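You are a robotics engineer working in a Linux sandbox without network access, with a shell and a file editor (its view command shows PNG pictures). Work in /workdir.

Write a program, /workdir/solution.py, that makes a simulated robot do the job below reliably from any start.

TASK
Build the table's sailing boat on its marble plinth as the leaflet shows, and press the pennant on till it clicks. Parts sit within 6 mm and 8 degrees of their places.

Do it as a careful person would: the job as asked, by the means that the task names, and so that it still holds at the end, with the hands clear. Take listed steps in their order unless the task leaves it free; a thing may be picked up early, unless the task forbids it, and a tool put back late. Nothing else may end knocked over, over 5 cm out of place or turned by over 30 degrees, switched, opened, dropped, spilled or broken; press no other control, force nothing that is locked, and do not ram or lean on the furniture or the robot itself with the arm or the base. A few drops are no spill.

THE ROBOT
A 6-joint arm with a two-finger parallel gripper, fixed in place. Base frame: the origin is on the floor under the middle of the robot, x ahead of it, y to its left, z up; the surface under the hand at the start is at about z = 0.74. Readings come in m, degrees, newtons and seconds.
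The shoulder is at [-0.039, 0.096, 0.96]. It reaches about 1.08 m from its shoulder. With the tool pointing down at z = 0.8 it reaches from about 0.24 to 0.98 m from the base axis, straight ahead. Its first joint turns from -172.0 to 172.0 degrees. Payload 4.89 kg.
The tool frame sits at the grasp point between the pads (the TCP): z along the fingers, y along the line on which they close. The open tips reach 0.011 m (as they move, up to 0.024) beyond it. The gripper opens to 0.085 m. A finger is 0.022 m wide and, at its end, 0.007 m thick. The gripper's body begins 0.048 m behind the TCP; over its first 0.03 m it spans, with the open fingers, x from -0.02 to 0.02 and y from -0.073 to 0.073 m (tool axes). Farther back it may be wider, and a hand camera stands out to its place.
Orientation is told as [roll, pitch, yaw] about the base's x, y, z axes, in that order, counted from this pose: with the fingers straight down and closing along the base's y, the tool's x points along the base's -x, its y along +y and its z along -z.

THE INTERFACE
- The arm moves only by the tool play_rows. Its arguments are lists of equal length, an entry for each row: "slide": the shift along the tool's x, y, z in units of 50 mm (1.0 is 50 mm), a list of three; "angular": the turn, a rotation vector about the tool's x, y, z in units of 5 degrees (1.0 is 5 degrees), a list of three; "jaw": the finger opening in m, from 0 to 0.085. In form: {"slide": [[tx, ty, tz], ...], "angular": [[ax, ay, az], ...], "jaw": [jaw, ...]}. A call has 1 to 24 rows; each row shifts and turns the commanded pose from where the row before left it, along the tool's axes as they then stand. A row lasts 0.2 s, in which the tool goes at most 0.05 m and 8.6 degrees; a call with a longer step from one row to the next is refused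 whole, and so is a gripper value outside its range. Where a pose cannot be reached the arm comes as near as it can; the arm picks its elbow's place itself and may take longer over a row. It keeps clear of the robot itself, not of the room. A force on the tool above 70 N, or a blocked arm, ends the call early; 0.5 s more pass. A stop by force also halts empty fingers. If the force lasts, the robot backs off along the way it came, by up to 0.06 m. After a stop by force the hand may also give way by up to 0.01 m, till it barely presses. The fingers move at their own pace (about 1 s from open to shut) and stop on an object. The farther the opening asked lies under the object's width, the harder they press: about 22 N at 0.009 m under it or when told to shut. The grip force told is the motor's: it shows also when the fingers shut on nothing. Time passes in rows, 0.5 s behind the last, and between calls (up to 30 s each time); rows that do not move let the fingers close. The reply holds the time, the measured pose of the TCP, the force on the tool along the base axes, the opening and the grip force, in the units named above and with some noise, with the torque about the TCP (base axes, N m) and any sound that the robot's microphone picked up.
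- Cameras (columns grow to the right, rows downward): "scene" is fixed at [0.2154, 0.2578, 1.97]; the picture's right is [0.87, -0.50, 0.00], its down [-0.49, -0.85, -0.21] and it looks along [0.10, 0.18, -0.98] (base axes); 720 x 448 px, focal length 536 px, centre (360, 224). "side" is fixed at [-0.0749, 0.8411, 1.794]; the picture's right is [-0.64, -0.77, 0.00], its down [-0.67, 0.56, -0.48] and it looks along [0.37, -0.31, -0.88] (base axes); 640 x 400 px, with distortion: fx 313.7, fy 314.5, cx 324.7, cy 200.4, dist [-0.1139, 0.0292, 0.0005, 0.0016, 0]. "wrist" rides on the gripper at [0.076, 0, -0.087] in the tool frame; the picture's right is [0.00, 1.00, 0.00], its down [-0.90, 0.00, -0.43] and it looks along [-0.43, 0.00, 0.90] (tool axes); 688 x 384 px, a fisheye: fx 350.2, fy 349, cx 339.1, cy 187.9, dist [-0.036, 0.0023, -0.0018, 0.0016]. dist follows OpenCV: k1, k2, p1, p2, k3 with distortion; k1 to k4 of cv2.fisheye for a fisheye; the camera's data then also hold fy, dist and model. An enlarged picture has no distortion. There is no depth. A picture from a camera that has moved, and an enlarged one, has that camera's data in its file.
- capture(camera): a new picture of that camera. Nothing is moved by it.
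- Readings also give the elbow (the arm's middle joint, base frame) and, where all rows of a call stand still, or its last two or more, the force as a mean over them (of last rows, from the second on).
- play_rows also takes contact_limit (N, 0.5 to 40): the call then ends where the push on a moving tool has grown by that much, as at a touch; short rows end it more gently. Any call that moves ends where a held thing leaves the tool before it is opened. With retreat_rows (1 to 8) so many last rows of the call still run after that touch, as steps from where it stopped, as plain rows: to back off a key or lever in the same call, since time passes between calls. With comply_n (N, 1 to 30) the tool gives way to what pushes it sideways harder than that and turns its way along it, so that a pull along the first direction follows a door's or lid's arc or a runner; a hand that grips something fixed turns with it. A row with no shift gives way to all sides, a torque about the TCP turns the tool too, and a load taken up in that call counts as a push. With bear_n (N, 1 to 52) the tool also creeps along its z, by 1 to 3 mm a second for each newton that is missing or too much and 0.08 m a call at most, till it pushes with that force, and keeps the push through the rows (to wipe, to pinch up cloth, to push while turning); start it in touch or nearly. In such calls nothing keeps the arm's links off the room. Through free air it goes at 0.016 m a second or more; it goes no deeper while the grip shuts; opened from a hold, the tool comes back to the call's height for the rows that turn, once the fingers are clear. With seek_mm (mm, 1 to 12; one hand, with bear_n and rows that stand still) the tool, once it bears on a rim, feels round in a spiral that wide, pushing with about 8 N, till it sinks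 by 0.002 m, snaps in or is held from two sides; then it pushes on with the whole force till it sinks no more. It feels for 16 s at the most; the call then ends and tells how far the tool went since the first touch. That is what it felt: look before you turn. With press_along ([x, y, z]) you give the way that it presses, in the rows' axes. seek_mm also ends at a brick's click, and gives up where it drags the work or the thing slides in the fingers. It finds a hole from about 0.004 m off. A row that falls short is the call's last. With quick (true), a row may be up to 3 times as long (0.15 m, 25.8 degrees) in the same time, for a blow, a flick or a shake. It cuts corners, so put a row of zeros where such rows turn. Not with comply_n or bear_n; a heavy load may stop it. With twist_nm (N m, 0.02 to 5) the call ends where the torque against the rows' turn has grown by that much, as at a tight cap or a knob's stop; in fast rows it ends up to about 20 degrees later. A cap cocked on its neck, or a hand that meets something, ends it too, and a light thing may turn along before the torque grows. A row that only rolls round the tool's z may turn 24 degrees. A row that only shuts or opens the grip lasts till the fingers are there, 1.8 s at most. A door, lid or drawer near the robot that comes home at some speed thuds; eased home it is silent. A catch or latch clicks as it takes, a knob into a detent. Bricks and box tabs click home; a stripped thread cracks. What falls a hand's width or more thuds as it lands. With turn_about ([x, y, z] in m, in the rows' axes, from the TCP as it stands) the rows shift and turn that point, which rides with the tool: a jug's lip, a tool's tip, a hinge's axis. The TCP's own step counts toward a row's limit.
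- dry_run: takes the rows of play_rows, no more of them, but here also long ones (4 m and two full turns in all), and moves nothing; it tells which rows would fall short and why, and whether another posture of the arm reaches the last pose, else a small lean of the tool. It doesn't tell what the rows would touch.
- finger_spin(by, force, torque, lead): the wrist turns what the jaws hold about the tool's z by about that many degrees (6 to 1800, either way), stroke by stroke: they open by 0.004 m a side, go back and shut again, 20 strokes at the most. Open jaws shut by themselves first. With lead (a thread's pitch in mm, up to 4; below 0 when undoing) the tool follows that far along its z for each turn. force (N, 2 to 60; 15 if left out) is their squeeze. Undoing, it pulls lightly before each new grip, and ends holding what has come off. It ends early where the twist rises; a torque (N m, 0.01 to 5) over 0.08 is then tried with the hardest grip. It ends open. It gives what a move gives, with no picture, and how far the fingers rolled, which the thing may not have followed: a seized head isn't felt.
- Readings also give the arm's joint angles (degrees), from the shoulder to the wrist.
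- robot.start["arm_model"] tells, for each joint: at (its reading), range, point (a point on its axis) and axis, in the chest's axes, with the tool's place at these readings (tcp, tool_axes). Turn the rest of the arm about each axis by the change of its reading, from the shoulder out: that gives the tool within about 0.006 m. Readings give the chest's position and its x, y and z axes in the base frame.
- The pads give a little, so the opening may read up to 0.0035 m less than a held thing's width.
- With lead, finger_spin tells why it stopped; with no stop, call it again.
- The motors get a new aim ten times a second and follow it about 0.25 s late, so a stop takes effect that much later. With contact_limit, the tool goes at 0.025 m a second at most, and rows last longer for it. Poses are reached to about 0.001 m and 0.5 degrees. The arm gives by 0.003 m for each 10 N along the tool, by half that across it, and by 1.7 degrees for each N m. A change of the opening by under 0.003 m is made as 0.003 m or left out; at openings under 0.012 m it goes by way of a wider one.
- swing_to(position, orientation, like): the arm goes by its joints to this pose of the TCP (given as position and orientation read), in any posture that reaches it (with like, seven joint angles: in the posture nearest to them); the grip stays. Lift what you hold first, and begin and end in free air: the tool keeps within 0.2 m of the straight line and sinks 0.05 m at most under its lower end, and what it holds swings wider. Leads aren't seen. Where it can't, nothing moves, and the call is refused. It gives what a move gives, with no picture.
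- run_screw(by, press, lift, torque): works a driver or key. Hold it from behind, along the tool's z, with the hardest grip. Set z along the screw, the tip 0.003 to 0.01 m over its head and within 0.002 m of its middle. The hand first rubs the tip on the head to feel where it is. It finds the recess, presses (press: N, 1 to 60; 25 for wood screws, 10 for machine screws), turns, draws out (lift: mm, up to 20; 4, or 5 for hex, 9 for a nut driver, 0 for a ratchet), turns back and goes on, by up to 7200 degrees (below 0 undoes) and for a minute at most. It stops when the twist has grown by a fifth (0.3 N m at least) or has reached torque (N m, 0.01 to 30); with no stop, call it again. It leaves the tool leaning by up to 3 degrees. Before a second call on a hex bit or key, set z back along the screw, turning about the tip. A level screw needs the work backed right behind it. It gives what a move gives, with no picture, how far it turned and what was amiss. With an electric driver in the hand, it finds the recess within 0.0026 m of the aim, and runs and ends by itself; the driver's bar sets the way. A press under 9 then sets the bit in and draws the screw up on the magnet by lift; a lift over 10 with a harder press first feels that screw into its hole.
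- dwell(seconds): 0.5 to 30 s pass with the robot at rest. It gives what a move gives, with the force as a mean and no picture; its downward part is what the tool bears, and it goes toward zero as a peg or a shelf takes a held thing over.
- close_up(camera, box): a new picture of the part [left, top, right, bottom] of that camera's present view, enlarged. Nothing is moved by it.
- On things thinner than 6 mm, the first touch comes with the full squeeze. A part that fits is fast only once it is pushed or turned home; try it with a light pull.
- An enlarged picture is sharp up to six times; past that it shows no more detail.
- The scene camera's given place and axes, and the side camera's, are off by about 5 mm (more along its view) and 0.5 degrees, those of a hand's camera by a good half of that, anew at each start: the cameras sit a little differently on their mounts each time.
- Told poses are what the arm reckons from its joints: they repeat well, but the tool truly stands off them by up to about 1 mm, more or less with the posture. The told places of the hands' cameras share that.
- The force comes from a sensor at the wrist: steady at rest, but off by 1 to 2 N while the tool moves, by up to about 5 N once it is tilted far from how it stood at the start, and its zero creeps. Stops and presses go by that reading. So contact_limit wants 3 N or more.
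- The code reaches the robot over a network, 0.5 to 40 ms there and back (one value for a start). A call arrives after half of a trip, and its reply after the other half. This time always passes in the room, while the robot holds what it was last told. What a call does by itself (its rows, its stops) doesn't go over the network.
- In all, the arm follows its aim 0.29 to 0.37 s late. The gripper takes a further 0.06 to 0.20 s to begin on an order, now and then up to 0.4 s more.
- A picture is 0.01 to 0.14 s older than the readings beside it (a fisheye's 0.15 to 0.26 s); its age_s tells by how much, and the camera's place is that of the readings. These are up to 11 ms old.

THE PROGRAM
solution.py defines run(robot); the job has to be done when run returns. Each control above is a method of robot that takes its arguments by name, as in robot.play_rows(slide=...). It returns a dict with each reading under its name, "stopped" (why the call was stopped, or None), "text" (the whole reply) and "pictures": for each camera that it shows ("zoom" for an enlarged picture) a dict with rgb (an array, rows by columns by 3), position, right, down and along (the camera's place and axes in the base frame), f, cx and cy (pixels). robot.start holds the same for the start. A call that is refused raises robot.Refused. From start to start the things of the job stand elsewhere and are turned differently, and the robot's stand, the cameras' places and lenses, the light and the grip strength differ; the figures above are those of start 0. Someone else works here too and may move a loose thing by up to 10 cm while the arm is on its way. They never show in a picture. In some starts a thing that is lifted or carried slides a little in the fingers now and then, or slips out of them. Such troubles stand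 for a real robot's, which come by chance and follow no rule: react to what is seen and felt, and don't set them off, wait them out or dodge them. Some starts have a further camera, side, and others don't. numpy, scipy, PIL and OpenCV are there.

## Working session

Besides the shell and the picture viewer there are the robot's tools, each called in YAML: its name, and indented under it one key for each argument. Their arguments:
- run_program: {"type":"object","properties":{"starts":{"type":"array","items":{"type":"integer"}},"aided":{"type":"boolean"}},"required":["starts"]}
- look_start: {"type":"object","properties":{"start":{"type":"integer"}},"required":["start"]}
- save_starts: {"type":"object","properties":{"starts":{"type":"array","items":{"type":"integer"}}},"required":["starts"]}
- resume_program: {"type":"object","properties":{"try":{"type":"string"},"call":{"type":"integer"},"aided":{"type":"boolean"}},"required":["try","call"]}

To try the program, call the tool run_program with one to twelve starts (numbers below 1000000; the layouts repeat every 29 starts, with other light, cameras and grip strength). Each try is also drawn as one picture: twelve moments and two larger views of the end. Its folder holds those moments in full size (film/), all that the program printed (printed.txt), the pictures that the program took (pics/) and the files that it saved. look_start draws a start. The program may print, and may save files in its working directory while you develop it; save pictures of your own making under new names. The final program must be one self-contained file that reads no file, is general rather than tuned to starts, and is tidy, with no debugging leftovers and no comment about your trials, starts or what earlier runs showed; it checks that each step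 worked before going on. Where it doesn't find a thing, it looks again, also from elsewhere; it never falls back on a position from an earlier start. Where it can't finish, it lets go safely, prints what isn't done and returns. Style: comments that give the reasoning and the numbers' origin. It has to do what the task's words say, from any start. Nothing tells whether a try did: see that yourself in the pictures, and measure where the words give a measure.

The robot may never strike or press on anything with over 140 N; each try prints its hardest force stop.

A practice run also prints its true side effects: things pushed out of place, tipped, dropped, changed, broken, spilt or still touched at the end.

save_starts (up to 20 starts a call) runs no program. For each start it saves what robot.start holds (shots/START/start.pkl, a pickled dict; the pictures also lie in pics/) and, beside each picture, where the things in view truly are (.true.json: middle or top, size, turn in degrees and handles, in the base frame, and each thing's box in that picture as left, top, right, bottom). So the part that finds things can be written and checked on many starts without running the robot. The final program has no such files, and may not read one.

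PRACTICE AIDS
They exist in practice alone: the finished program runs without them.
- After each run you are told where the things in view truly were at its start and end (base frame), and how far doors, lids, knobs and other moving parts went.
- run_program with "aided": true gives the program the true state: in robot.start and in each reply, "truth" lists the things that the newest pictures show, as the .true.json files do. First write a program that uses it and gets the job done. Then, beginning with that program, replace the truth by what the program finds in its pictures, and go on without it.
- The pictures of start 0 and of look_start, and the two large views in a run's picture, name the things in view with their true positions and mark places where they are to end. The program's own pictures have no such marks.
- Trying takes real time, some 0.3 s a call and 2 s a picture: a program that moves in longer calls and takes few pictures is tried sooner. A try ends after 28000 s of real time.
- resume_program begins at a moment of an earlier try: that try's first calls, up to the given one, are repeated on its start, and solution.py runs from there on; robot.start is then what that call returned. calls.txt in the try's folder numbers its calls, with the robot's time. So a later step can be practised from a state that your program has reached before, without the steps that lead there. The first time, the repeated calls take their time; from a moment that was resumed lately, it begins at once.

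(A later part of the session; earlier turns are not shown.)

```bash
cd /workdir && cut -c1-170 runs/015_start0/printed.txt | head -100
```

```text
[ 42     0] route
[ 42     0] route -> hull w 0.011 tcp [ -1.85  -1.29 114.8 ] z [ 0.14  0.1  -0.98] 1.1s
[ 45   102] fit#1 mizzen q=0.93 moved [0.45 0.36 0.8 ] [ 0.34 -0.1  -0.19] err [-0.3  -0.18  0.57]
lean vs upright [-0.28 -0.45  0.06] [-0.05 -1.13 -0.2 ] hold [[ 0.81  0.57  0.14 -0.  ]
 [ 0.56 -0.82  0.1  -0.  ]
 [ 0.17  0.   -0.98  0.11]
 [ 0.    0.    0.    1.  ]]
mizzen leaning
   open           F [ 0.58 -1.03  0.13] T(mNm) [160.  60.  60.] off [ 0.35  0.19 -0.21] ang [ 0.18  0.1  -0.1 ] w 0.0228 ['mean force']
   again          F [0.03 0.   0.03] T(mNm) [ 0. 80.  0.] off [ 0.35  0.19 -0.21] ang [ 0.18  0.1  -0.1 ] w 0.0228 
   gripped        F [ 2.48 -0.63  0.18] T(mNm) [ -40.   10. -150.] off [ 1.25 -0.21 -0.41] ang [0.02 0.1  0.19] w 0.0113 
   up 1           F [ 2.53 -0.5  -0.05] T(mNm) [ -30.   30. -130.] off [ 0.95 -0.01 -0.61] ang [0.02 0.1  0.19] w 0.0113 
   up 2           F [ 1.58 -0.12 -0.59] T(mNm) [ -20.   70. -130.] off [ 1.25  0.19 -0.71] ang [0.14 0.   0.09] w 0.0113 
   up 3           F [ 1.1  -0.1  -1.75] T(mNm) [ -40.   30. -130.] off [ 1.15  0.59 -0.81] ang [0.04 0.   0.09] w 0.0113 
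   up 6           F [ 0.05  0.45 -3.65] T(mNm) [ -80.   20. -130.] off [ 0.35 -0.01 -1.71] ang [0.04 0.1  0.09] w 0.0108 
   down           F [2.35 0.3  2.19] T(mNm) [  90.   20. -130.] off [0.65 0.19 0.69] ang [0.32 0.1  0.19] w 0.0108 
   opened         F [ 0.02 -0.09  0.2 ] T(mNm) [-20.  20. -20.] off [-0.45  0.59 -0.41] ang [-0.16 -0.1   0.09] w 0.0228 
mizzen upright
   open           F [ 0.49 -1.31  0.37] T(mNm) [180.  70.  50.] off [ 0.07  0.15 -0.01] ang [ 0.09  0.2  -0.14] w 0.0228 ['mean force']
   again          F [-0.03  0.06 -0.01] T(mNm) [30. 50. 20.] off [ 0.07  0.15 -0.01] ang [ 0.09  0.2  -0.14] w 0.0228 
   gripped        F [0.04 0.1  0.09] T(mNm) [-30. -20.   0.] off [ 0.07  0.15 -0.01] ang [ 0.09  0.2  -0.14] w 0.0108 
   up 1           F [-0.08  0.03 -0.3 ] T(mNm) [ 20. -30.  10.] off [-0.03  0.05 -0.01] ang [ 0.09  0.2  -0.14] w 0.0108 
   up 2           F [-0.18 -0.08 -0.63] T(mNm) [-10. -50.   0.] off [ 0.07  0.15 -0.11] ang [ 0.09  0.2  -0.14] w 0.0108 
   up 3           F [-0.35 -0.15 -0.62] T(mNm) [  0. -40. -20.] off [ 0.07  0.15 -0.11] ang [ 0.09  0.2  -0.14] w 0.0108 
   up 6           F [-0.23 -0.3  -0.52] T(mNm) [ 70. -40.  10.] off [-0.13  0.15  0.09] ang [ 0.09  0.2  -0.14] w 0.0108 
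   down           F [-0.09 -0.02 -0.18] T(mNm) [-20.  20. -10.] off [-0.13  0.35  0.69] ang [ 0.09  0.2  -0.14] w 0.0108 
   opened         F [-0.03  0.02 -0.01] T(mNm) [ 10. -10.  10.] off [-0.13  0.35  0.79] ang [ 0.09  0.2  -0.14] w 0.0228 
mizzen upright+y1
   open           F [ 0.28 -1.28  0.38] T(mNm) [180.  40.  60.] off [0.1  0.43 0.99] ang [ 0.09  0.2  -0.14] w 0.0228 ['mean force']
   again          F [-0.04 -0.04  0.05] T(mNm) [  0. -10.   0.] off [0.1  0.43 0.99] ang [ 0.09  0.2  -0.14] w 0.0228 
   gripped        F [ 0.22 -0.24  0.05] T(mNm) [-20.  20. -10.] off [-0.1   0.33 -0.31] ang [ 0.09  0.2  -0.14] w 0.0108 
   up 1           F [-0.03 -0.06  0.07] T(mNm) [-20.  30. -10.] off [0.   0.43 0.29] ang [ 0.09  0.2  -0.14] w 0.0108 
   up 2           F [ 0.08 -0.01 -0.21] T(mNm) [  0. -10. -10.] off [0.   0.43 0.09] ang [ 0.09  0.2  -0.14] w 0.0108 
   up 3           F [ 0.06 -0.05 -0.4 ] T(mNm) [-10.   0. -10.] off [0.2  0.53 0.09] ang [ 0.09  0.2  -0.14] w 0.0108 
   up 6           F [ 0.1   0.13 -0.55] T(mNm) [-50.  20. -20.] off [-0.1   0.13 -0.01] ang [ 0.09  0.2  -0.14] w 0.0108 
   down           F [0.19 0.01 0.  ] T(mNm) [-80.   0. -20.] off [-0.1   0.33  0.99] ang [ 0.09  0.3  -0.14] w 0.0108 
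   opened         F [0.07 0.13 0.02] T(mNm) [-20.  60. -10.] off [-0.1   0.33  0.99] ang [ 0.09  0.3  -0.14] w 0.0228 
mizzen upright-y1
   open           F [ 0.31 -1.24  0.63] T(mNm) [160.  90.  60.] off [0.04 0.48 0.39] ang [ 0.09  0.3  -0.14] w 0.0228 ['mean force']
   again          F [-0.02 -0.01 -0.01] T(mNm) [  0. -10.   0.] off [0.04 0.48 0.39] ang [ 0.09  0.3  -0.14] w 0.0228 
   gripped        F [0.05 0.13 0.02] T(mNm) [  0. -10. -10.] off [0.04 0.48 0.39] ang [ 0.09  0.3  -0.14] w 0.0108 
   up 1           F [-0.12  0.09  0.04] T(mNm) [40. 10.  0.] off [0.14 0.58 0.59] ang [ 0.09  0.2  -0.14] w 0.0108 
   up 2           F [-0.06  0.03 -0.19] T(mNm) [ 10. -10. -10.] off [-0.06  0.58  0.49] ang [ 0.09  0.2  -0.14] w 0.0108 
   up 3           F [-0.27  0.02 -0.41] T(mNm) [-10. -90. -20.] off [0.04 0.68 0.59] ang [ 0.09  0.2  -0.14] w 0.0108 
   up 6           F [-0.08  0.01 -0.6 ] T(mNm) [ 10. -40. -20.] off [0.04 0.68 0.49] ang [ 0.09  0.2  -0.14] w 0.0108 
   down           F [-0.2   0.14 -0.46] T(mNm) [10. 10.  0.] off [0.34 0.78 1.09] ang [ 0.09  0.2  -0.14] w 0.0108 
   opened         F [ 0.1   0.03 -0.33] T(mNm) [ 20. -20.   0.] off [0.34 0.78 1.09] ang [ 0.09  0.2  -0.14] w 0.0228 
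[118   192] route
[118   192] route -> hull w 0.011 tcp [ -0.   0. 166.] z [ 0.  0. -1.] 0.0s
[122   201] fit#2 main sail q=0.97 moved [-0.39  1.56  0.31] [ 0.06 -1.06  1.01] err [0.32 0.02 0.3 ]
lean vs upright [-0.89  0.57  0.64] [-0.01 -3.31  1.02] hold [[-1.    0.    0.   -0.  ]
 [ 0.    1.    0.    0.  ]
 [-0.    0.   -1.    0.17]
 [ 0.    0.    0.    1.  ]]
main sail leaning
   open           F [ 0.17 -0.22  0.34] T(mNm) [50. 30. 30.] off [0.53 1.03 0.8 ] ang [0.01 0.24 0.07] w 0.0228 ['mean force']
   again          F [-0.04  0.    0.  ] T(mNm) [-70.  10.   0.] off [0.53 1.03 0.8 ] ang [0.01 0.24 0.07] w 0.0228 
   gripped        F [-0.14 -0.19  0.03] T(mNm) [-40. -20.   0.] off [0.53 1.03 0.7 ] ang [ 0.09  0.24 -0.43] w 0.0108 
   up 1           F [ 0.07 -0.28 -0.04] T(mNm) [ 30.  30. -10.] off [0.83 0.83 0.7 ] ang [-0.01  0.24 -0.43] w 0.0108 
   up 2           F [ 0.   -0.41 -0.15] T(mNm) [ 20. -10. -20.] off [0.73 0.83 0.7 ] ang [-0.01  0.24 -0.43] w 0.0108 
   up 3           F [-0.14 -0.39 -0.4 ] T(mNm) [ 20. -70. -20.] off [0.63 1.13 0.7 ] ang [-0.01  0.24 -0.43] w 0.0108 
   up 6           F [-0.05 -0.29 -0.76] T(mNm) [-20.   0. -30.] off [0.53 1.03 0.2 ] ang [-0.01  0.24 -0.43] w 0.0108 
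   down           F [-0.02 -0.44  2.27] T(mNm) [-30.  10. -40.] off [0.33 0.73 0.8 ] ang [-0.01  0.14 -0.43] w 0.0108 
   opened         F [-0.05 -0.26  0.39] T(mNm) [ 30. -30. -10.] off [ 0.63  0.73 -0.2 ] ang [-0.01  0.14 -0.43] w 0.0228 
main sail upright
   open           F [ 0.08 -0.44  0.75] T(mNm) [70. 20. 10.] off [0.81 0.8  0.36] ang [-0.25 -0.06 -0.35] w 0.0228 ['mean force']
   again          F [ 0.05 -0.05  0.  ] T(mNm) [-10. -20.   0.] off [0.81 0.8  0.36] ang [-0.25 -0.06 -0.35] w 0.0228 
   gripped        F [ 0.02 -0.15  0.07] T(mNm) [-30.  60.  20.] off [0.81 0.7  0.36] ang [-0.25 -0.06 -0.35] w 0.0108 
   up 1           F [ 0.2  -0.17  0.  ] T(mNm) [-20.  40.  10.] off [0.61 0.7  0.06] ang [-0.25 -0.06 -0.35] w 0.0108 
   up 2           F [ 0.15 -0.22  0.01] T(mNm) [ 0. 40. 10.] off [ 0.71  0.5  -0.04] ang [-0.25 -0.06 -0.35] w 0.0108 
   up 3           F [ 0.05 -0.09 -0.49] T(mNm) [-20.   0.   0.] off [ 0.71  0.8  -0.04] ang [-0.25 -0.16 -0.35] w 0.0108 
   up 6           F [-0.07 -0.03 -0.51] T(mNm) [20. 30.  0.] off [ 0.41  0.4  -0.54] ang [-0.25 -0.16 -0.35] w 0.0108 
[156   244] . 0  [307.3 560.9 937.6] F [-0.3, -0.7, 4.1] w 0.0108 mean force: [-0.09, -0.48, 4.16]
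   down           F [-0.17 -0.04  3.41] T(mNm) [-70.   0.  10.] off [0.61 0.4  1.06] ang [-0.25 -0.06 -0.35] w 0.0108 
   opened         F [-0.26  0.06 -0.18] T(mNm) [-30. -60.   0.] off [ 0.51  0.7  -0.44] ang [-0.25 -0.06 -0.35] w 0.0228 
main sail upright+y1
   open           F [-0.03 -0.48  0.69] T(mNm) [ 60. -40.  20.] off [ 0.55  0.58 -0.24] ang [-0.25 -0.06 -0.35] w 0.0228 ['mean force']
   again          F [-0.01 -0.02 -0.04] T(mNm) [-30. -10. -20.] off [ 0.55  0.58 -0.34] ang [-0.25 -0.06 -0.35] w 0.0228 
   gripped        F [-0.16 -0.09  0.04] T(mNm) [-10.  40.   0.] off [ 0.45  0.48 -0.24] ang [-0.15 -0.06 -0.35] w 0.0108 
   up 1           F [-0.11 -0.08 -0.05] T(mNm) [-50.  70.   0.] off [ 0.55  0.58 -0.44] ang [-0.15 -0.06 -0.35] w 0.0108 
   up 2           F [-0.2  -0.08 -0.27] T(mNm) [-20.  70. -10.] off [ 0.35  0.28 -0.54] ang [-0.15 -0.06 -0.35] w 0.0108 
   up 3           F [-0.15 -0.08 -0.56] T(mNm) [-50.  70. -10.] off [ 0.55  0.48 -0.64] ang [-0.15 -0.06 -0.35] w 0.0108 
   up 6           F [ 0.    0.04 -0.97] T(mNm) [-70.  60. -10.] off [ 0.45  0.38 -0.64] ang [-0.25 -0.06 -0.35] w 0.0108 
   down           F [-0.28 -0.09  1.45] T(mNm) [-70.  30. -10.] off [ 0.25  0.48 -0.34] ang [-0.25 -0.06 -0.35] w 0.0108 
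   opened         F [-0.27  0.2  -0.18] T(mNm) [-70. -10. -10.] off [ 0.25  0.38 -1.54] ang [-0.25 -0.06 -0.35] w 0.0228 
main sail upright-y1
   open           F [-0.12 -0.32  0.47] T(mNm) [20.  0. 20.] off [ 0.48  0.12 -1.04] ang [-0.25 -0.06 -0.35] w 0.0228 ['mean force']
   again          F [-0.03 -0.1  -0.01] T(mNm) [ 70. -60.   0.] off [ 0.48  0.12 -1.04] ang [-0.25 -0.06 -0.35] w 0.0228 
   gripped        F [-0.05  0.06  0.09] T(mNm) [ 20. -20.   0.] off [ 0.48  0.22 -1.04] ang [-0.25 -0.06 -0.35] w 0.0108 
   up 1           F [-0.16 -0.07  0.12] T(mNm) [ 30. -30. -10.] off [ 0.38  0.02 -1.24] ang [-0.25 -0.06 -0.35] w 0.0108 
   up 2           F [-0.14  0.04  0.04] T(mNm) [  0. -30. -10.] off [ 0.48  0.12 -1.44] ang [-0.25 -0.06 -0.35] w 0.0108 
   up 3           F [-0.18  0.12 -0.3 ] T(mNm) [ 20. -90. -10.] off [ 0.58  0.12 -1.44] ang [-0.25 -0.06 -0.35] w 0.0108 
   up 6           F [ 0.02  0.16 -0.5 ] T(mNm) [ 40. -40.   0.] off [ 0.48 -0.08 -1.74] ang [-0.25 -0.06 -0.35] w 0.0108 
   down           F [0.14 0.25 1.04] T(mNm) [ 80. -30.   0.] off [ 0.68  0.52 -1.24] ang [-0.25 -0.06 -0.35] w 0.0108 
   opened         F [0.02 0.16 0.24] T(mNm) [-10. -30.   0.] off [ 0.68  0.52 -1.24] ang [-0.25 -0.06 -0.35] w 0.0228 
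[195   291] end cpu 2.293296496 pics 2
```

```bash
cd /workdir && grep -n "" runs/013_start0/printed.txt | sed -n '108,300p' | cut -d: -f2- | cut -c1-150
```

```text
[ 38    88]    fit#57 rudder q=0.13 moved [0.21 1.97 1.13] [-3.14 -0.01  0.55] err [-9.79 -6.43 19.13]
[ 38    88]    presence rudd 0.25/1.0
[ 38    88]    fit#58 rudder q=0.15 moved [-0.48  0.14  1.49] [ 0.03 -2.1   0.18] err [ 2.24  0.26 -0.73]
[ 38    88]    presence rudd 0.22/1.0
[ 38    88]    fit#59 rudder q=0.20 moved [-3.64 -0.51  4.18] [  0.11 -15.95  -1.78] err [ 0.07 -1.59 -0.74]
[ 38    88]   presence rudd 0.47/1.0
[ 38    88]   identify -> True
[ 38    88]  find wheel
[ 38    88]   identify wheel
[ 41    96]    fit#60 wheel q=0.94 moved [-0.07  0.37 -0.27] [ 1.33  0.05 -0.17] err [ 0.08  0.67 -0.02]
[ 41    96]    presence whee 0.49/1.0
[ 41    96]    fit#61 wheel q=0.29 moved [-0.12  0.66  0.55] [1.4  0.08 0.35] err [ 1.04  3.53 -0.49]
[ 41    96]    presence whee 0.42/1.0
[ 41    96]    fit#62 wheel q=0.36 moved [ 0.37 -0.7  -2.35] [ 0.06  0.39 -0.55] err [-0.53 -0.19  4.13]
[ 41    96]    presence whee 0.37/1.0
[ 41    96]    fit#63 wheel q=0.19 moved [ 1.35  0.42 -0.84] [ 0.5  -3.21 -0.84] err [-0.87  1.02  4.11]
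[ 41    96]    presence whee 0.30/1.0
[ 41    96]    fit#64 wheel q=0.13 moved [ 0.42  0.15 -0.33] [-0.04  0.52  0.04] err [6.65 0.37 4.11]
[ 41    96]   presence whee 0.14/1.0
[ 41    96]   identify -> True
[ 41    96] build hull
[ 41    96]  refresh
[ 42    96]  presence plin 0.67/1.0, asse 0.69/0.6, asse 0.75/1.0, hull 0.65/1.0, cabi 0.66/1.0, life 0.00/0.0, rudd 0.55/1.0, whee 0.00/0.0
[ 42    96]  pick hull
[ 42    96]   route
[ 42    96]   route -> plinth w 0.058 tcp [-12.     0.    -3.08] z [ 0.  0. -1.] 0.0s
[ 45   103]   fit#65 hull q=0.95 moved [0.13 0.07 0.05] [-0.03 -0.01  0.06] err [ 0.03  0.73 -0.03]
[ 47   106]   . 8 5 [334.7 715.  794.8] F [0.9, -0.1, 0.0] w 0.0704 
[ 48   108]   . 6 5 [334.4 714.7 782.4] F [0.5, 0.1, 0.5] w 0.0704 
[ 53   114]  show hull
[ 57   125]   fit#66 hull q=0.86 moved [-0.38 -0.29 -2.32] [-0.14  3.88 -0.54] err [-0.34  0.3   0.54]
[ 57   125]  show -> True
[ 57   125]  take_aim hull
[ 60   129]   fit#67 hull q=0.92 moved [ 0.06  0.14 -0.09] [-0.11 -0.23  0.22] err [-0.31  0.36  0.68]
[ 60   129]   fit#68 plinth q=0.86 moved [-0.    0.03  0.02] [ 0.  0. -0.] err [-0.84 -0.27 -0.04]
[ 60   129]  take_aim -> True
[ 60   129]  lower hull (0, 0)
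[ 65   135]   . 8 3.5 [427.1 428.8 829.7] F [0.5, -0.2, -1.6] w 0.0575 stopped in row 8: the force on the tool changed by as much as was asked; the co
[ 66   136]  lower -> False
[ 67   138]  take_aim hull
[ 70   140]   fit#69 hull q=0.92 moved [-0.08  0.05 -0.47] [-0.12  0.25 -0.07] err [-0.12 -0.17  0.67]
[ 70   140]   fit#70 plinth q=0.87 moved [-0.   -0.12 -0.11] [-0.    0.   -0.02] err [-0.93 -0.36 -0.15]
[ 70   140]  take_aim -> True
[ 70   140]  lower hull (0, 0)
[ 75   146]   . 8 3.5 [427.5 429.1 829.4] F [0.3, -0.3, -1.9] w 0.0575 stopped in row 8: the force on the tool changed by as much as was asked; the co
[ 76   146]  lower -> False
[ 77   148]  take_aim hull
[ 80   150]   fit#71 hull q=0.91 moved [ 0.15 -0.18 -0.2 ] [-0.04  0.46  0.07] err [-0.31  0.5   0.47]
[ 80   150]   fit#72 plinth q=0.88 moved [0.   0.08 0.05] [ 0. -0.  0.] err [-0.87 -0.3  -0.1 ]
[ 80   150]  take_aim -> True
[ 80   150]  lower hull (1, 0)
[ 85   156]   . 7 3.5 [427.3 428.  830.7] F [0.4, -0.5, -1.5] w 0.0575 stopped in row 6: the force on the tool changed by as much as was asked; the co
[ 86   156]  lower -> False
[ 87   158]  take_aim hull
[ 90   160]   fit#73 hull q=0.91 moved [ 0.06 -0.18 -0.27] [-0.03  0.51 -0.03] err [-0.79 -0.45  0.3 ]
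[ 90   160]  take_aim -> False
[ 90   160]  show hull
[ 93   164]   fit#74 hull q=0.88 moved [ 0.18 -0.15 -3.69] [-0.56  2.63  0.14] err [-0.27 -0.01 -0.11]
[ 93   164]  show -> True
[ 93   164]  take_aim hull
[ 96   169]   fit#75 hull q=0.93 moved [ 0.19 -0.08 -0.27] [-0.11  0.12  0.  ] err [-0.7  -0.19 -0.46]
[ 96   169]   fit#76 plinth q=0.91 moved [-0.   -0.07 -0.16] [-0.  0. -0.] err [-0.92 -0.35 -0.26]
[ 96   169]  take_aim -> True
[ 96   169]  lower hull (-1, 0)
[101   175]   . 7 3.5 [426.3 429.7 830.1] F [0.1, -1.0, -1.6] w 0.0575 
[102   176]   . 5 10 [426.5 429.7 820.2] F [-0.1, -1.0, -1.6] w 0.0575 
[103   178]   . 4 6 [426.6 429.7 818.2] F [-1.0, -1.4, 3.3] w 0.0575 
[103   178]  lower -> True
[103   178]  release hull
[107   182]   fit#77 hull q=0.94 moved [-0.78 -0.38  0.12] [0.02 0.09 0.03] err [-0.81 -0.68 -0.14]
[107   182]  measure hull (60, 240)
[114   195]   fit#78 hull q=0.71 moved [-0.05  0.48  0.09] [-0.12 -0.09  0.01] err [-0.51 -0.35 -0.05]
[114   195]  measure -> True
[114   195] DONE hull [-0.84  0.1   0.22] [-0.1  -0.01  0.04] cpu 29 pics 25
[114   195] build cabin
[114   195]  refresh
[115   195]  presence asse 0.56/1.0, asse 0.70/1.0, asse 0.35/0.0, cabi 0.66/1.0, life 0.37/1.0, rudd 0.55/0.8, whee 0.42/1.0
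[115   195]  pick cabin
[115   195]   route
[115   195]   route -> hull w 0.036 tcp [-23.     0.    27.61] z [ 0.  0. -1.] 0.0s
[119   204]   fit#79 cabin q=0.93 moved [0.01 0.1  0.24] [-0.06 -0.08 -0.02] err [-1.01  0.56  0.33]
[121   207]   . 8 5 [786.6  46.1 779.1] F [-0.1, 0.2, 0.8] w 0.0481 
[122   209]   . 6 5 [786.3  46.4 767.2] F [0.2, -0.2, 0.9] w 0.0481 
[128   215]  show cabin
[131   221]   fit#80 cabin q=0.95 moved [-0.67 -0.01 -0.57] [-0.34 -0.05 -0.01] err [-0.33  0.38  0.61]
[131   221]  show -> True
[131   221]  take_aim cabin
[134   224]   fit#81 cabin q=0.94 moved [-0.11 -0.07 -0.27] [-0.01  0.13  0.  ] err [-0.63  0.6   0.59]
[134   224]   fit#82 hull q=0.90 moved [-0.12 -0.03 -0.13] [ 0.   -0.02 -0.02] err [-0.62 -0.29 -0.17]
[134   224]  take_aim -> True
[134   224]  lower cabin (0, 0)
[139   230]   . 8 3.5 [429.7 424.8 852.1] F [0.3, 0.0, 0.2] w 0.0361 
[140   231]   . 3 10 [429.6 424.6 846.5] F [0.0, -0.4, 0.2] w 0.0361 
[141   232]   . 4 6 [429.7 424.5 844.4] F [-0.3, -1.0, 3.2] w 0.0361 
[141   232]  lower -> True
[141   232]  release cabin
[145   237]   fit#83 cabin q=0.94 moved [ 0.57 -0.25  0.03] [0.18 0.17 0.19] err [-0.32  0.06 -0.07]
[145   237] DONE cabin [ 0.57 -0.25  0.03] [0.18 0.17 0.19] cpu 30 pics 30
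[145   237] build lifebuoy
[145   237]  refresh
[146   237]  presence asse 0.62/0.1, asse 0.71/1.0, asse 0.75/0.7, life 0.38/1.0, rudd 0.54/1.0, whee 0.42/1.0
[146   237]  pick lifebuoy
[146   237]   route
[146   237]   route -> hull w 0.036 tcp [-0.   -0.   25.91] z [ 0.  0. -1.] 0.1s
[147   243]   aim off [2.08 0.2 ] [ 83.2  54.5  58.  112.9  90.1  25.7]
[149   244]   fit#84 lifebuoy q=0.95 moved [ 0.16 -0.04  0.42] [0.08 0.07 0.01] err [-0.13  0.14  0.89]
[150   245]   aim off [2.4  0.18] [ 83.2  54.5  58.1 112.9  90.1  25.7]
[151   247]   . 8 5 [ 22.6 820.4 776.6] F [-0.2, -0.4, 0.6] w 0.0481 
[152   249]   . 7 5 [ 22.6 820.4 764.7] F [0.3, -0.3, 0.4] w 0.0481 
[155   251]   aim off [2.01 0.33] [ 83.3  57.8  59.5 118.1  90.3  25.8]
[158   255]   aim off [2.2  0.25] [ 83.2  56.5  58.7 115.4  90.1  25.7]
[158   255]  show lifebuoy
[162   263]   fit#85 lifebuoy q=0.88 moved [-1.91 -0.88  0.4 ] [0.32 0.11 8.16] err [0.31 0.   1.  ]
[162   263]  show -> True
[162   263]  take_aim lifebuoy
[165   265]   fit#86 lifebuoy q=0.88 moved [ 0.    0.15 -0.07] [ 0.01  0.1  -0.01] err [ 0.56 -0.14  1.34]
[165   265]   fit#87 hull q=0.90 moved [ 0.14  0.26 -0.08] [-0. -0.  0.] err [-0.33 -0.2  -0.25]
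[165   265]  take_aim -> True
[165   265]  lower lifebuoy (0, 0)
[170   272]   . 8 3.5 [485.7 370.9 852.8] F [-0.1, 0.0, 0.4] w 0.0331 
[171   273]   . 5 10 [485.4 370.1 843.7] F [-0.3, -0.3, 0.3] w 0.0331 
[172   275]   . 4 6 [485.3 370.3 842.9] F [0.0, -0.2, 0.8] w 0.0331 stopped in row 4: the force on the tool changed by as much as was asked; the comma
[173   276]  lower -> True
[173   276]  release lifebuoy
[177   280]   fit#88 lifebuoy q=0.84 moved [-0.59 -0.72  1.67] [0.23 0.06 0.05] err [0.11 0.08 0.71]
[177   280] DONE lifebuoy [-0.59 -0.72  1.67] [0.23 0.06 0.05] cpu 32 pics 35
[177   280] build wheel
[177   280]  refresh
[178   280]  presence asse 0.60/0.5, asse 0.71/1.0, asse 0.71/0.2, rudd 0.00/0.0, whee 0.42/1.0
[178   280]  pick wheel
[178   280]   route
[178   280]   route -> fittings block w 0.033 tcp [-19.43   0.    35.29] z [ 0.5   0.   -0.87] 3.4s
[179   290]   . 24  [201.1 652.  981.8] F [-1.2, 4.3, 2.3] w 0.0455 
[180   292]   . 10  [122.7 687.5 789.8] F [-0.9, 5.5, 2.4] w 0.0455 
[181   293]   . 0  [122.7 687.3 790.1] F [-0.9, 5.3, 2.7] w 0.0455 mean force: [-1.0, 5.25, 2.55]
[182   293]   fit#89 wheel q=0.91 moved [0.11 0.61 0.94] [-0.08  0.05 -0.01] err [ 0.84  1.5  -0.14]
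[183   294]   . 1  [123.4 688.5 789.1] F [-1.2, 5.2, 2.5] w 0.0455 
[184   296]   . 8 5 [ 91.8 680.3 770.8] F [-0.9, 5.0, 2.3] w 0.0455 
[185   298]   . 7 5 [ 81.3 677.8 764.7] F [-1.2, 5.4, 2.7] w 0.0455 
[186   299]   . 1  [ 81.5 677.7 764.8] F [-1.2, 5.2, 2.6] w 0.0455 mean force: [-0.99, 5.27, 2.65]
[187   300]   . 1  [ 81.4 677.7 764.8] F [-1.1, 5.4, 2.4] w 0.0455 
[188   301]   . 1  [ 81.4 677.9 765.5] F [-1.2, 5.4, 2.8] w 0.0455 
[189   302]   . 1  [ 81.6 677.8 765.5] F [-1.2, 5.2, 2.7] w 0.0455 
[190   303]   . 1  [ 81.  678.2 765.4] F [-1.2, 5.9, 2.7] w 0.0315 mean force: [-1.09, 5.44, 2.79]
[191   305]   . 5  [ 80.5 677.4 785.4] F [-1.2, 5.6, 1.8] w 0.0315 
[191   305]  show wheel
[195   313]   fit#90 wheel q=0.19 moved [-0.9  -0.06  0.59] [-0.15  0.41  0.32] err [1.44 3.23 0.54]
[195   313]   fit#91 wheel q=0.71 moved [-1.29 -4.84  0.76] [-12.28   2.25   2.22] err [-0.23  0.88  0.56]
[195   313]   fit#92 wheel q=0.04 moved [ 0.39 -0.43  0.25] [-1.25 -0.99  1.34] err [ 2.2   2.46 -7.86]
[195   313]   fit#93 wheel q=0.18 moved [ 2.42  0.02 -1.3 ] [-0.6   0.2   1.33] err [ 7.56 -0.56  2.81]
[195   313]   fit#94 wheel q=0.06 moved [ 2.26 -0.12 -0.13] [-0.68 -2.48  1.05] err [ 6.78 -0.21 -4.3 ]
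[195   313]   fit#95 wheel q=0.49 moved [ 4.49 -4.47  3.76] [-11.98  -9.1    2.25] err [ 0.12  0.94 -0.25]
[195   313]   fit#96 wheel q=0.05 moved [ 0.64 -0.55  1.34] [-0.93 -1.81  0.06] err [-1.24  4.51 -9.37]
[195   313]   fit#97 wheel q=0.19 moved [-1.57 -0.25 -2.9 ] [-1.93  3.2   2.33] err [ 8.61 -1.32  6.44]
[195   313]   fit#98 wheel q=0.15 moved [-1.38 -1.13  0.64] [-2.06  1.34  0.48] err [ 6.41 -0.88  1.23]
[195   313]   fit#99 wheel q=0.09 moved [-1.56 -0.83  2.14] [-2.11 -1.97  0.44] err [-7.71  8.57 -1.06]
[195   313]   fit#100 wheel q=0.05 moved [-0.12  0.39 -1.07] [ 0.81 -0.2  -0.25] err [ -7.62   9.42 -12.62]
[195   313]  show -> True
[195   313]  take_aim wheel
[198   316]   fit#101 wheel q=0.78 moved [-0.07  0.02 -0.05] [-0.23 -0.01  0.  ] err [-0.27  0.02  1.06]
[198   316]   fit#102 fittings block q=0.77 moved [-0.54 -0.59 -0.86] [ 0.01 -0.01 -0.01] err [-1.51 -0.21 -4.93]
[198   316]  take_aim -> True
[198   316]  lower wheel (0, 0)
[200   320]   . 7 3.5 [532.9 199.6 822.4] F [0.2, -2.1, 0.5] w 0.0313 
[201   322]   . 8 10 [533.  199.3 807.3] F [0.0, -2.8, 0.9] w 0.0313 
[202   324]   . 5 6 [533.  199.6 804.1] F [-0.8, -2.9, 5.4] w 0.0308 
[202   324]  lower -> True
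[202   324]  release wheel
[206   328]   fit#103 wheel q=0.00 moved [0.09 0.03 0.12] [-0.05 -0.74 -1.21] err [-0.68  0.41  0.43]
[206   328]   measure wheel (90, 210) 0.008
[212   338]    fit#104 wheel q=0.93 moved [ 0.4  -0.32  0.25] [-0.12 -0.77 -1.4 ] err [-0.6  -0.03  0.56]
[212   338]   measure -> True
[212   338]  refresh
[213   338]  presence asse 0.58/1.0, asse 0.71/1.0, asse 0.00/0.0, rudd 0.55/1.0
[213   338]  pick wheel
[213   338]   route
[213   338]   route -> hull w 0.033 tcp [-8.    0.   31.42] z [ 0.  0. -1.] 0.1s
[216   342]   fit#105 wheel q=0.94 moved [-0.03  0.01  0.58] [ 0.06  0.03 -0.1 ] err [-0.63 -0.01  1.14]
[218   345]   . 8 5 [543.7 196.  814. ] F [-0.3, -0.1, 0.9] w 0.0453 
[219   347]   . 6 5 [543.9 195.5 802.2] F [-0.5, -0.2, 0.6] w 0.0453 
[225   354]  show wheel
[228   359]   fit#106 wheel q=0.78 moved [ 0.89  0.03 -0.74] [1.19 0.4  0.85] err [-0.64  0.2   0.3 ]
[228   359]  show -> True
[228   359]  take_aim wheel
[231   361]   fit#107 wheel q=0.43 moved [-0.05  0.05  0.12] [-0.04 -0.1  -0.  ] err [-0.38 -0.31 -0.03]
[231   361]  take_aim -> False
[231   361]  show wheel
[234   364]   fit#108 wheel q=0.78 moved [-0.53  0.15  0.07] [0.03 0.03 0.03] err [-1.15 -0.23  0.42]
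[234   364]  show -> True
[234   364]  take_aim wheel
[237   366]   fit#109 wheel q=0.50 moved [ 0.15  0.17 -0.12] [ 0.09 -0.    0.16] err [-0.44 -0.32  0.6 ]
[237   366]   fit#110 hull q=0.91 moved [-0.05 -0.75  0.08] [0.   0.01 0.03] err [-0.9  -0.69 -0.17]
[237   366]  take_aim -> True
```

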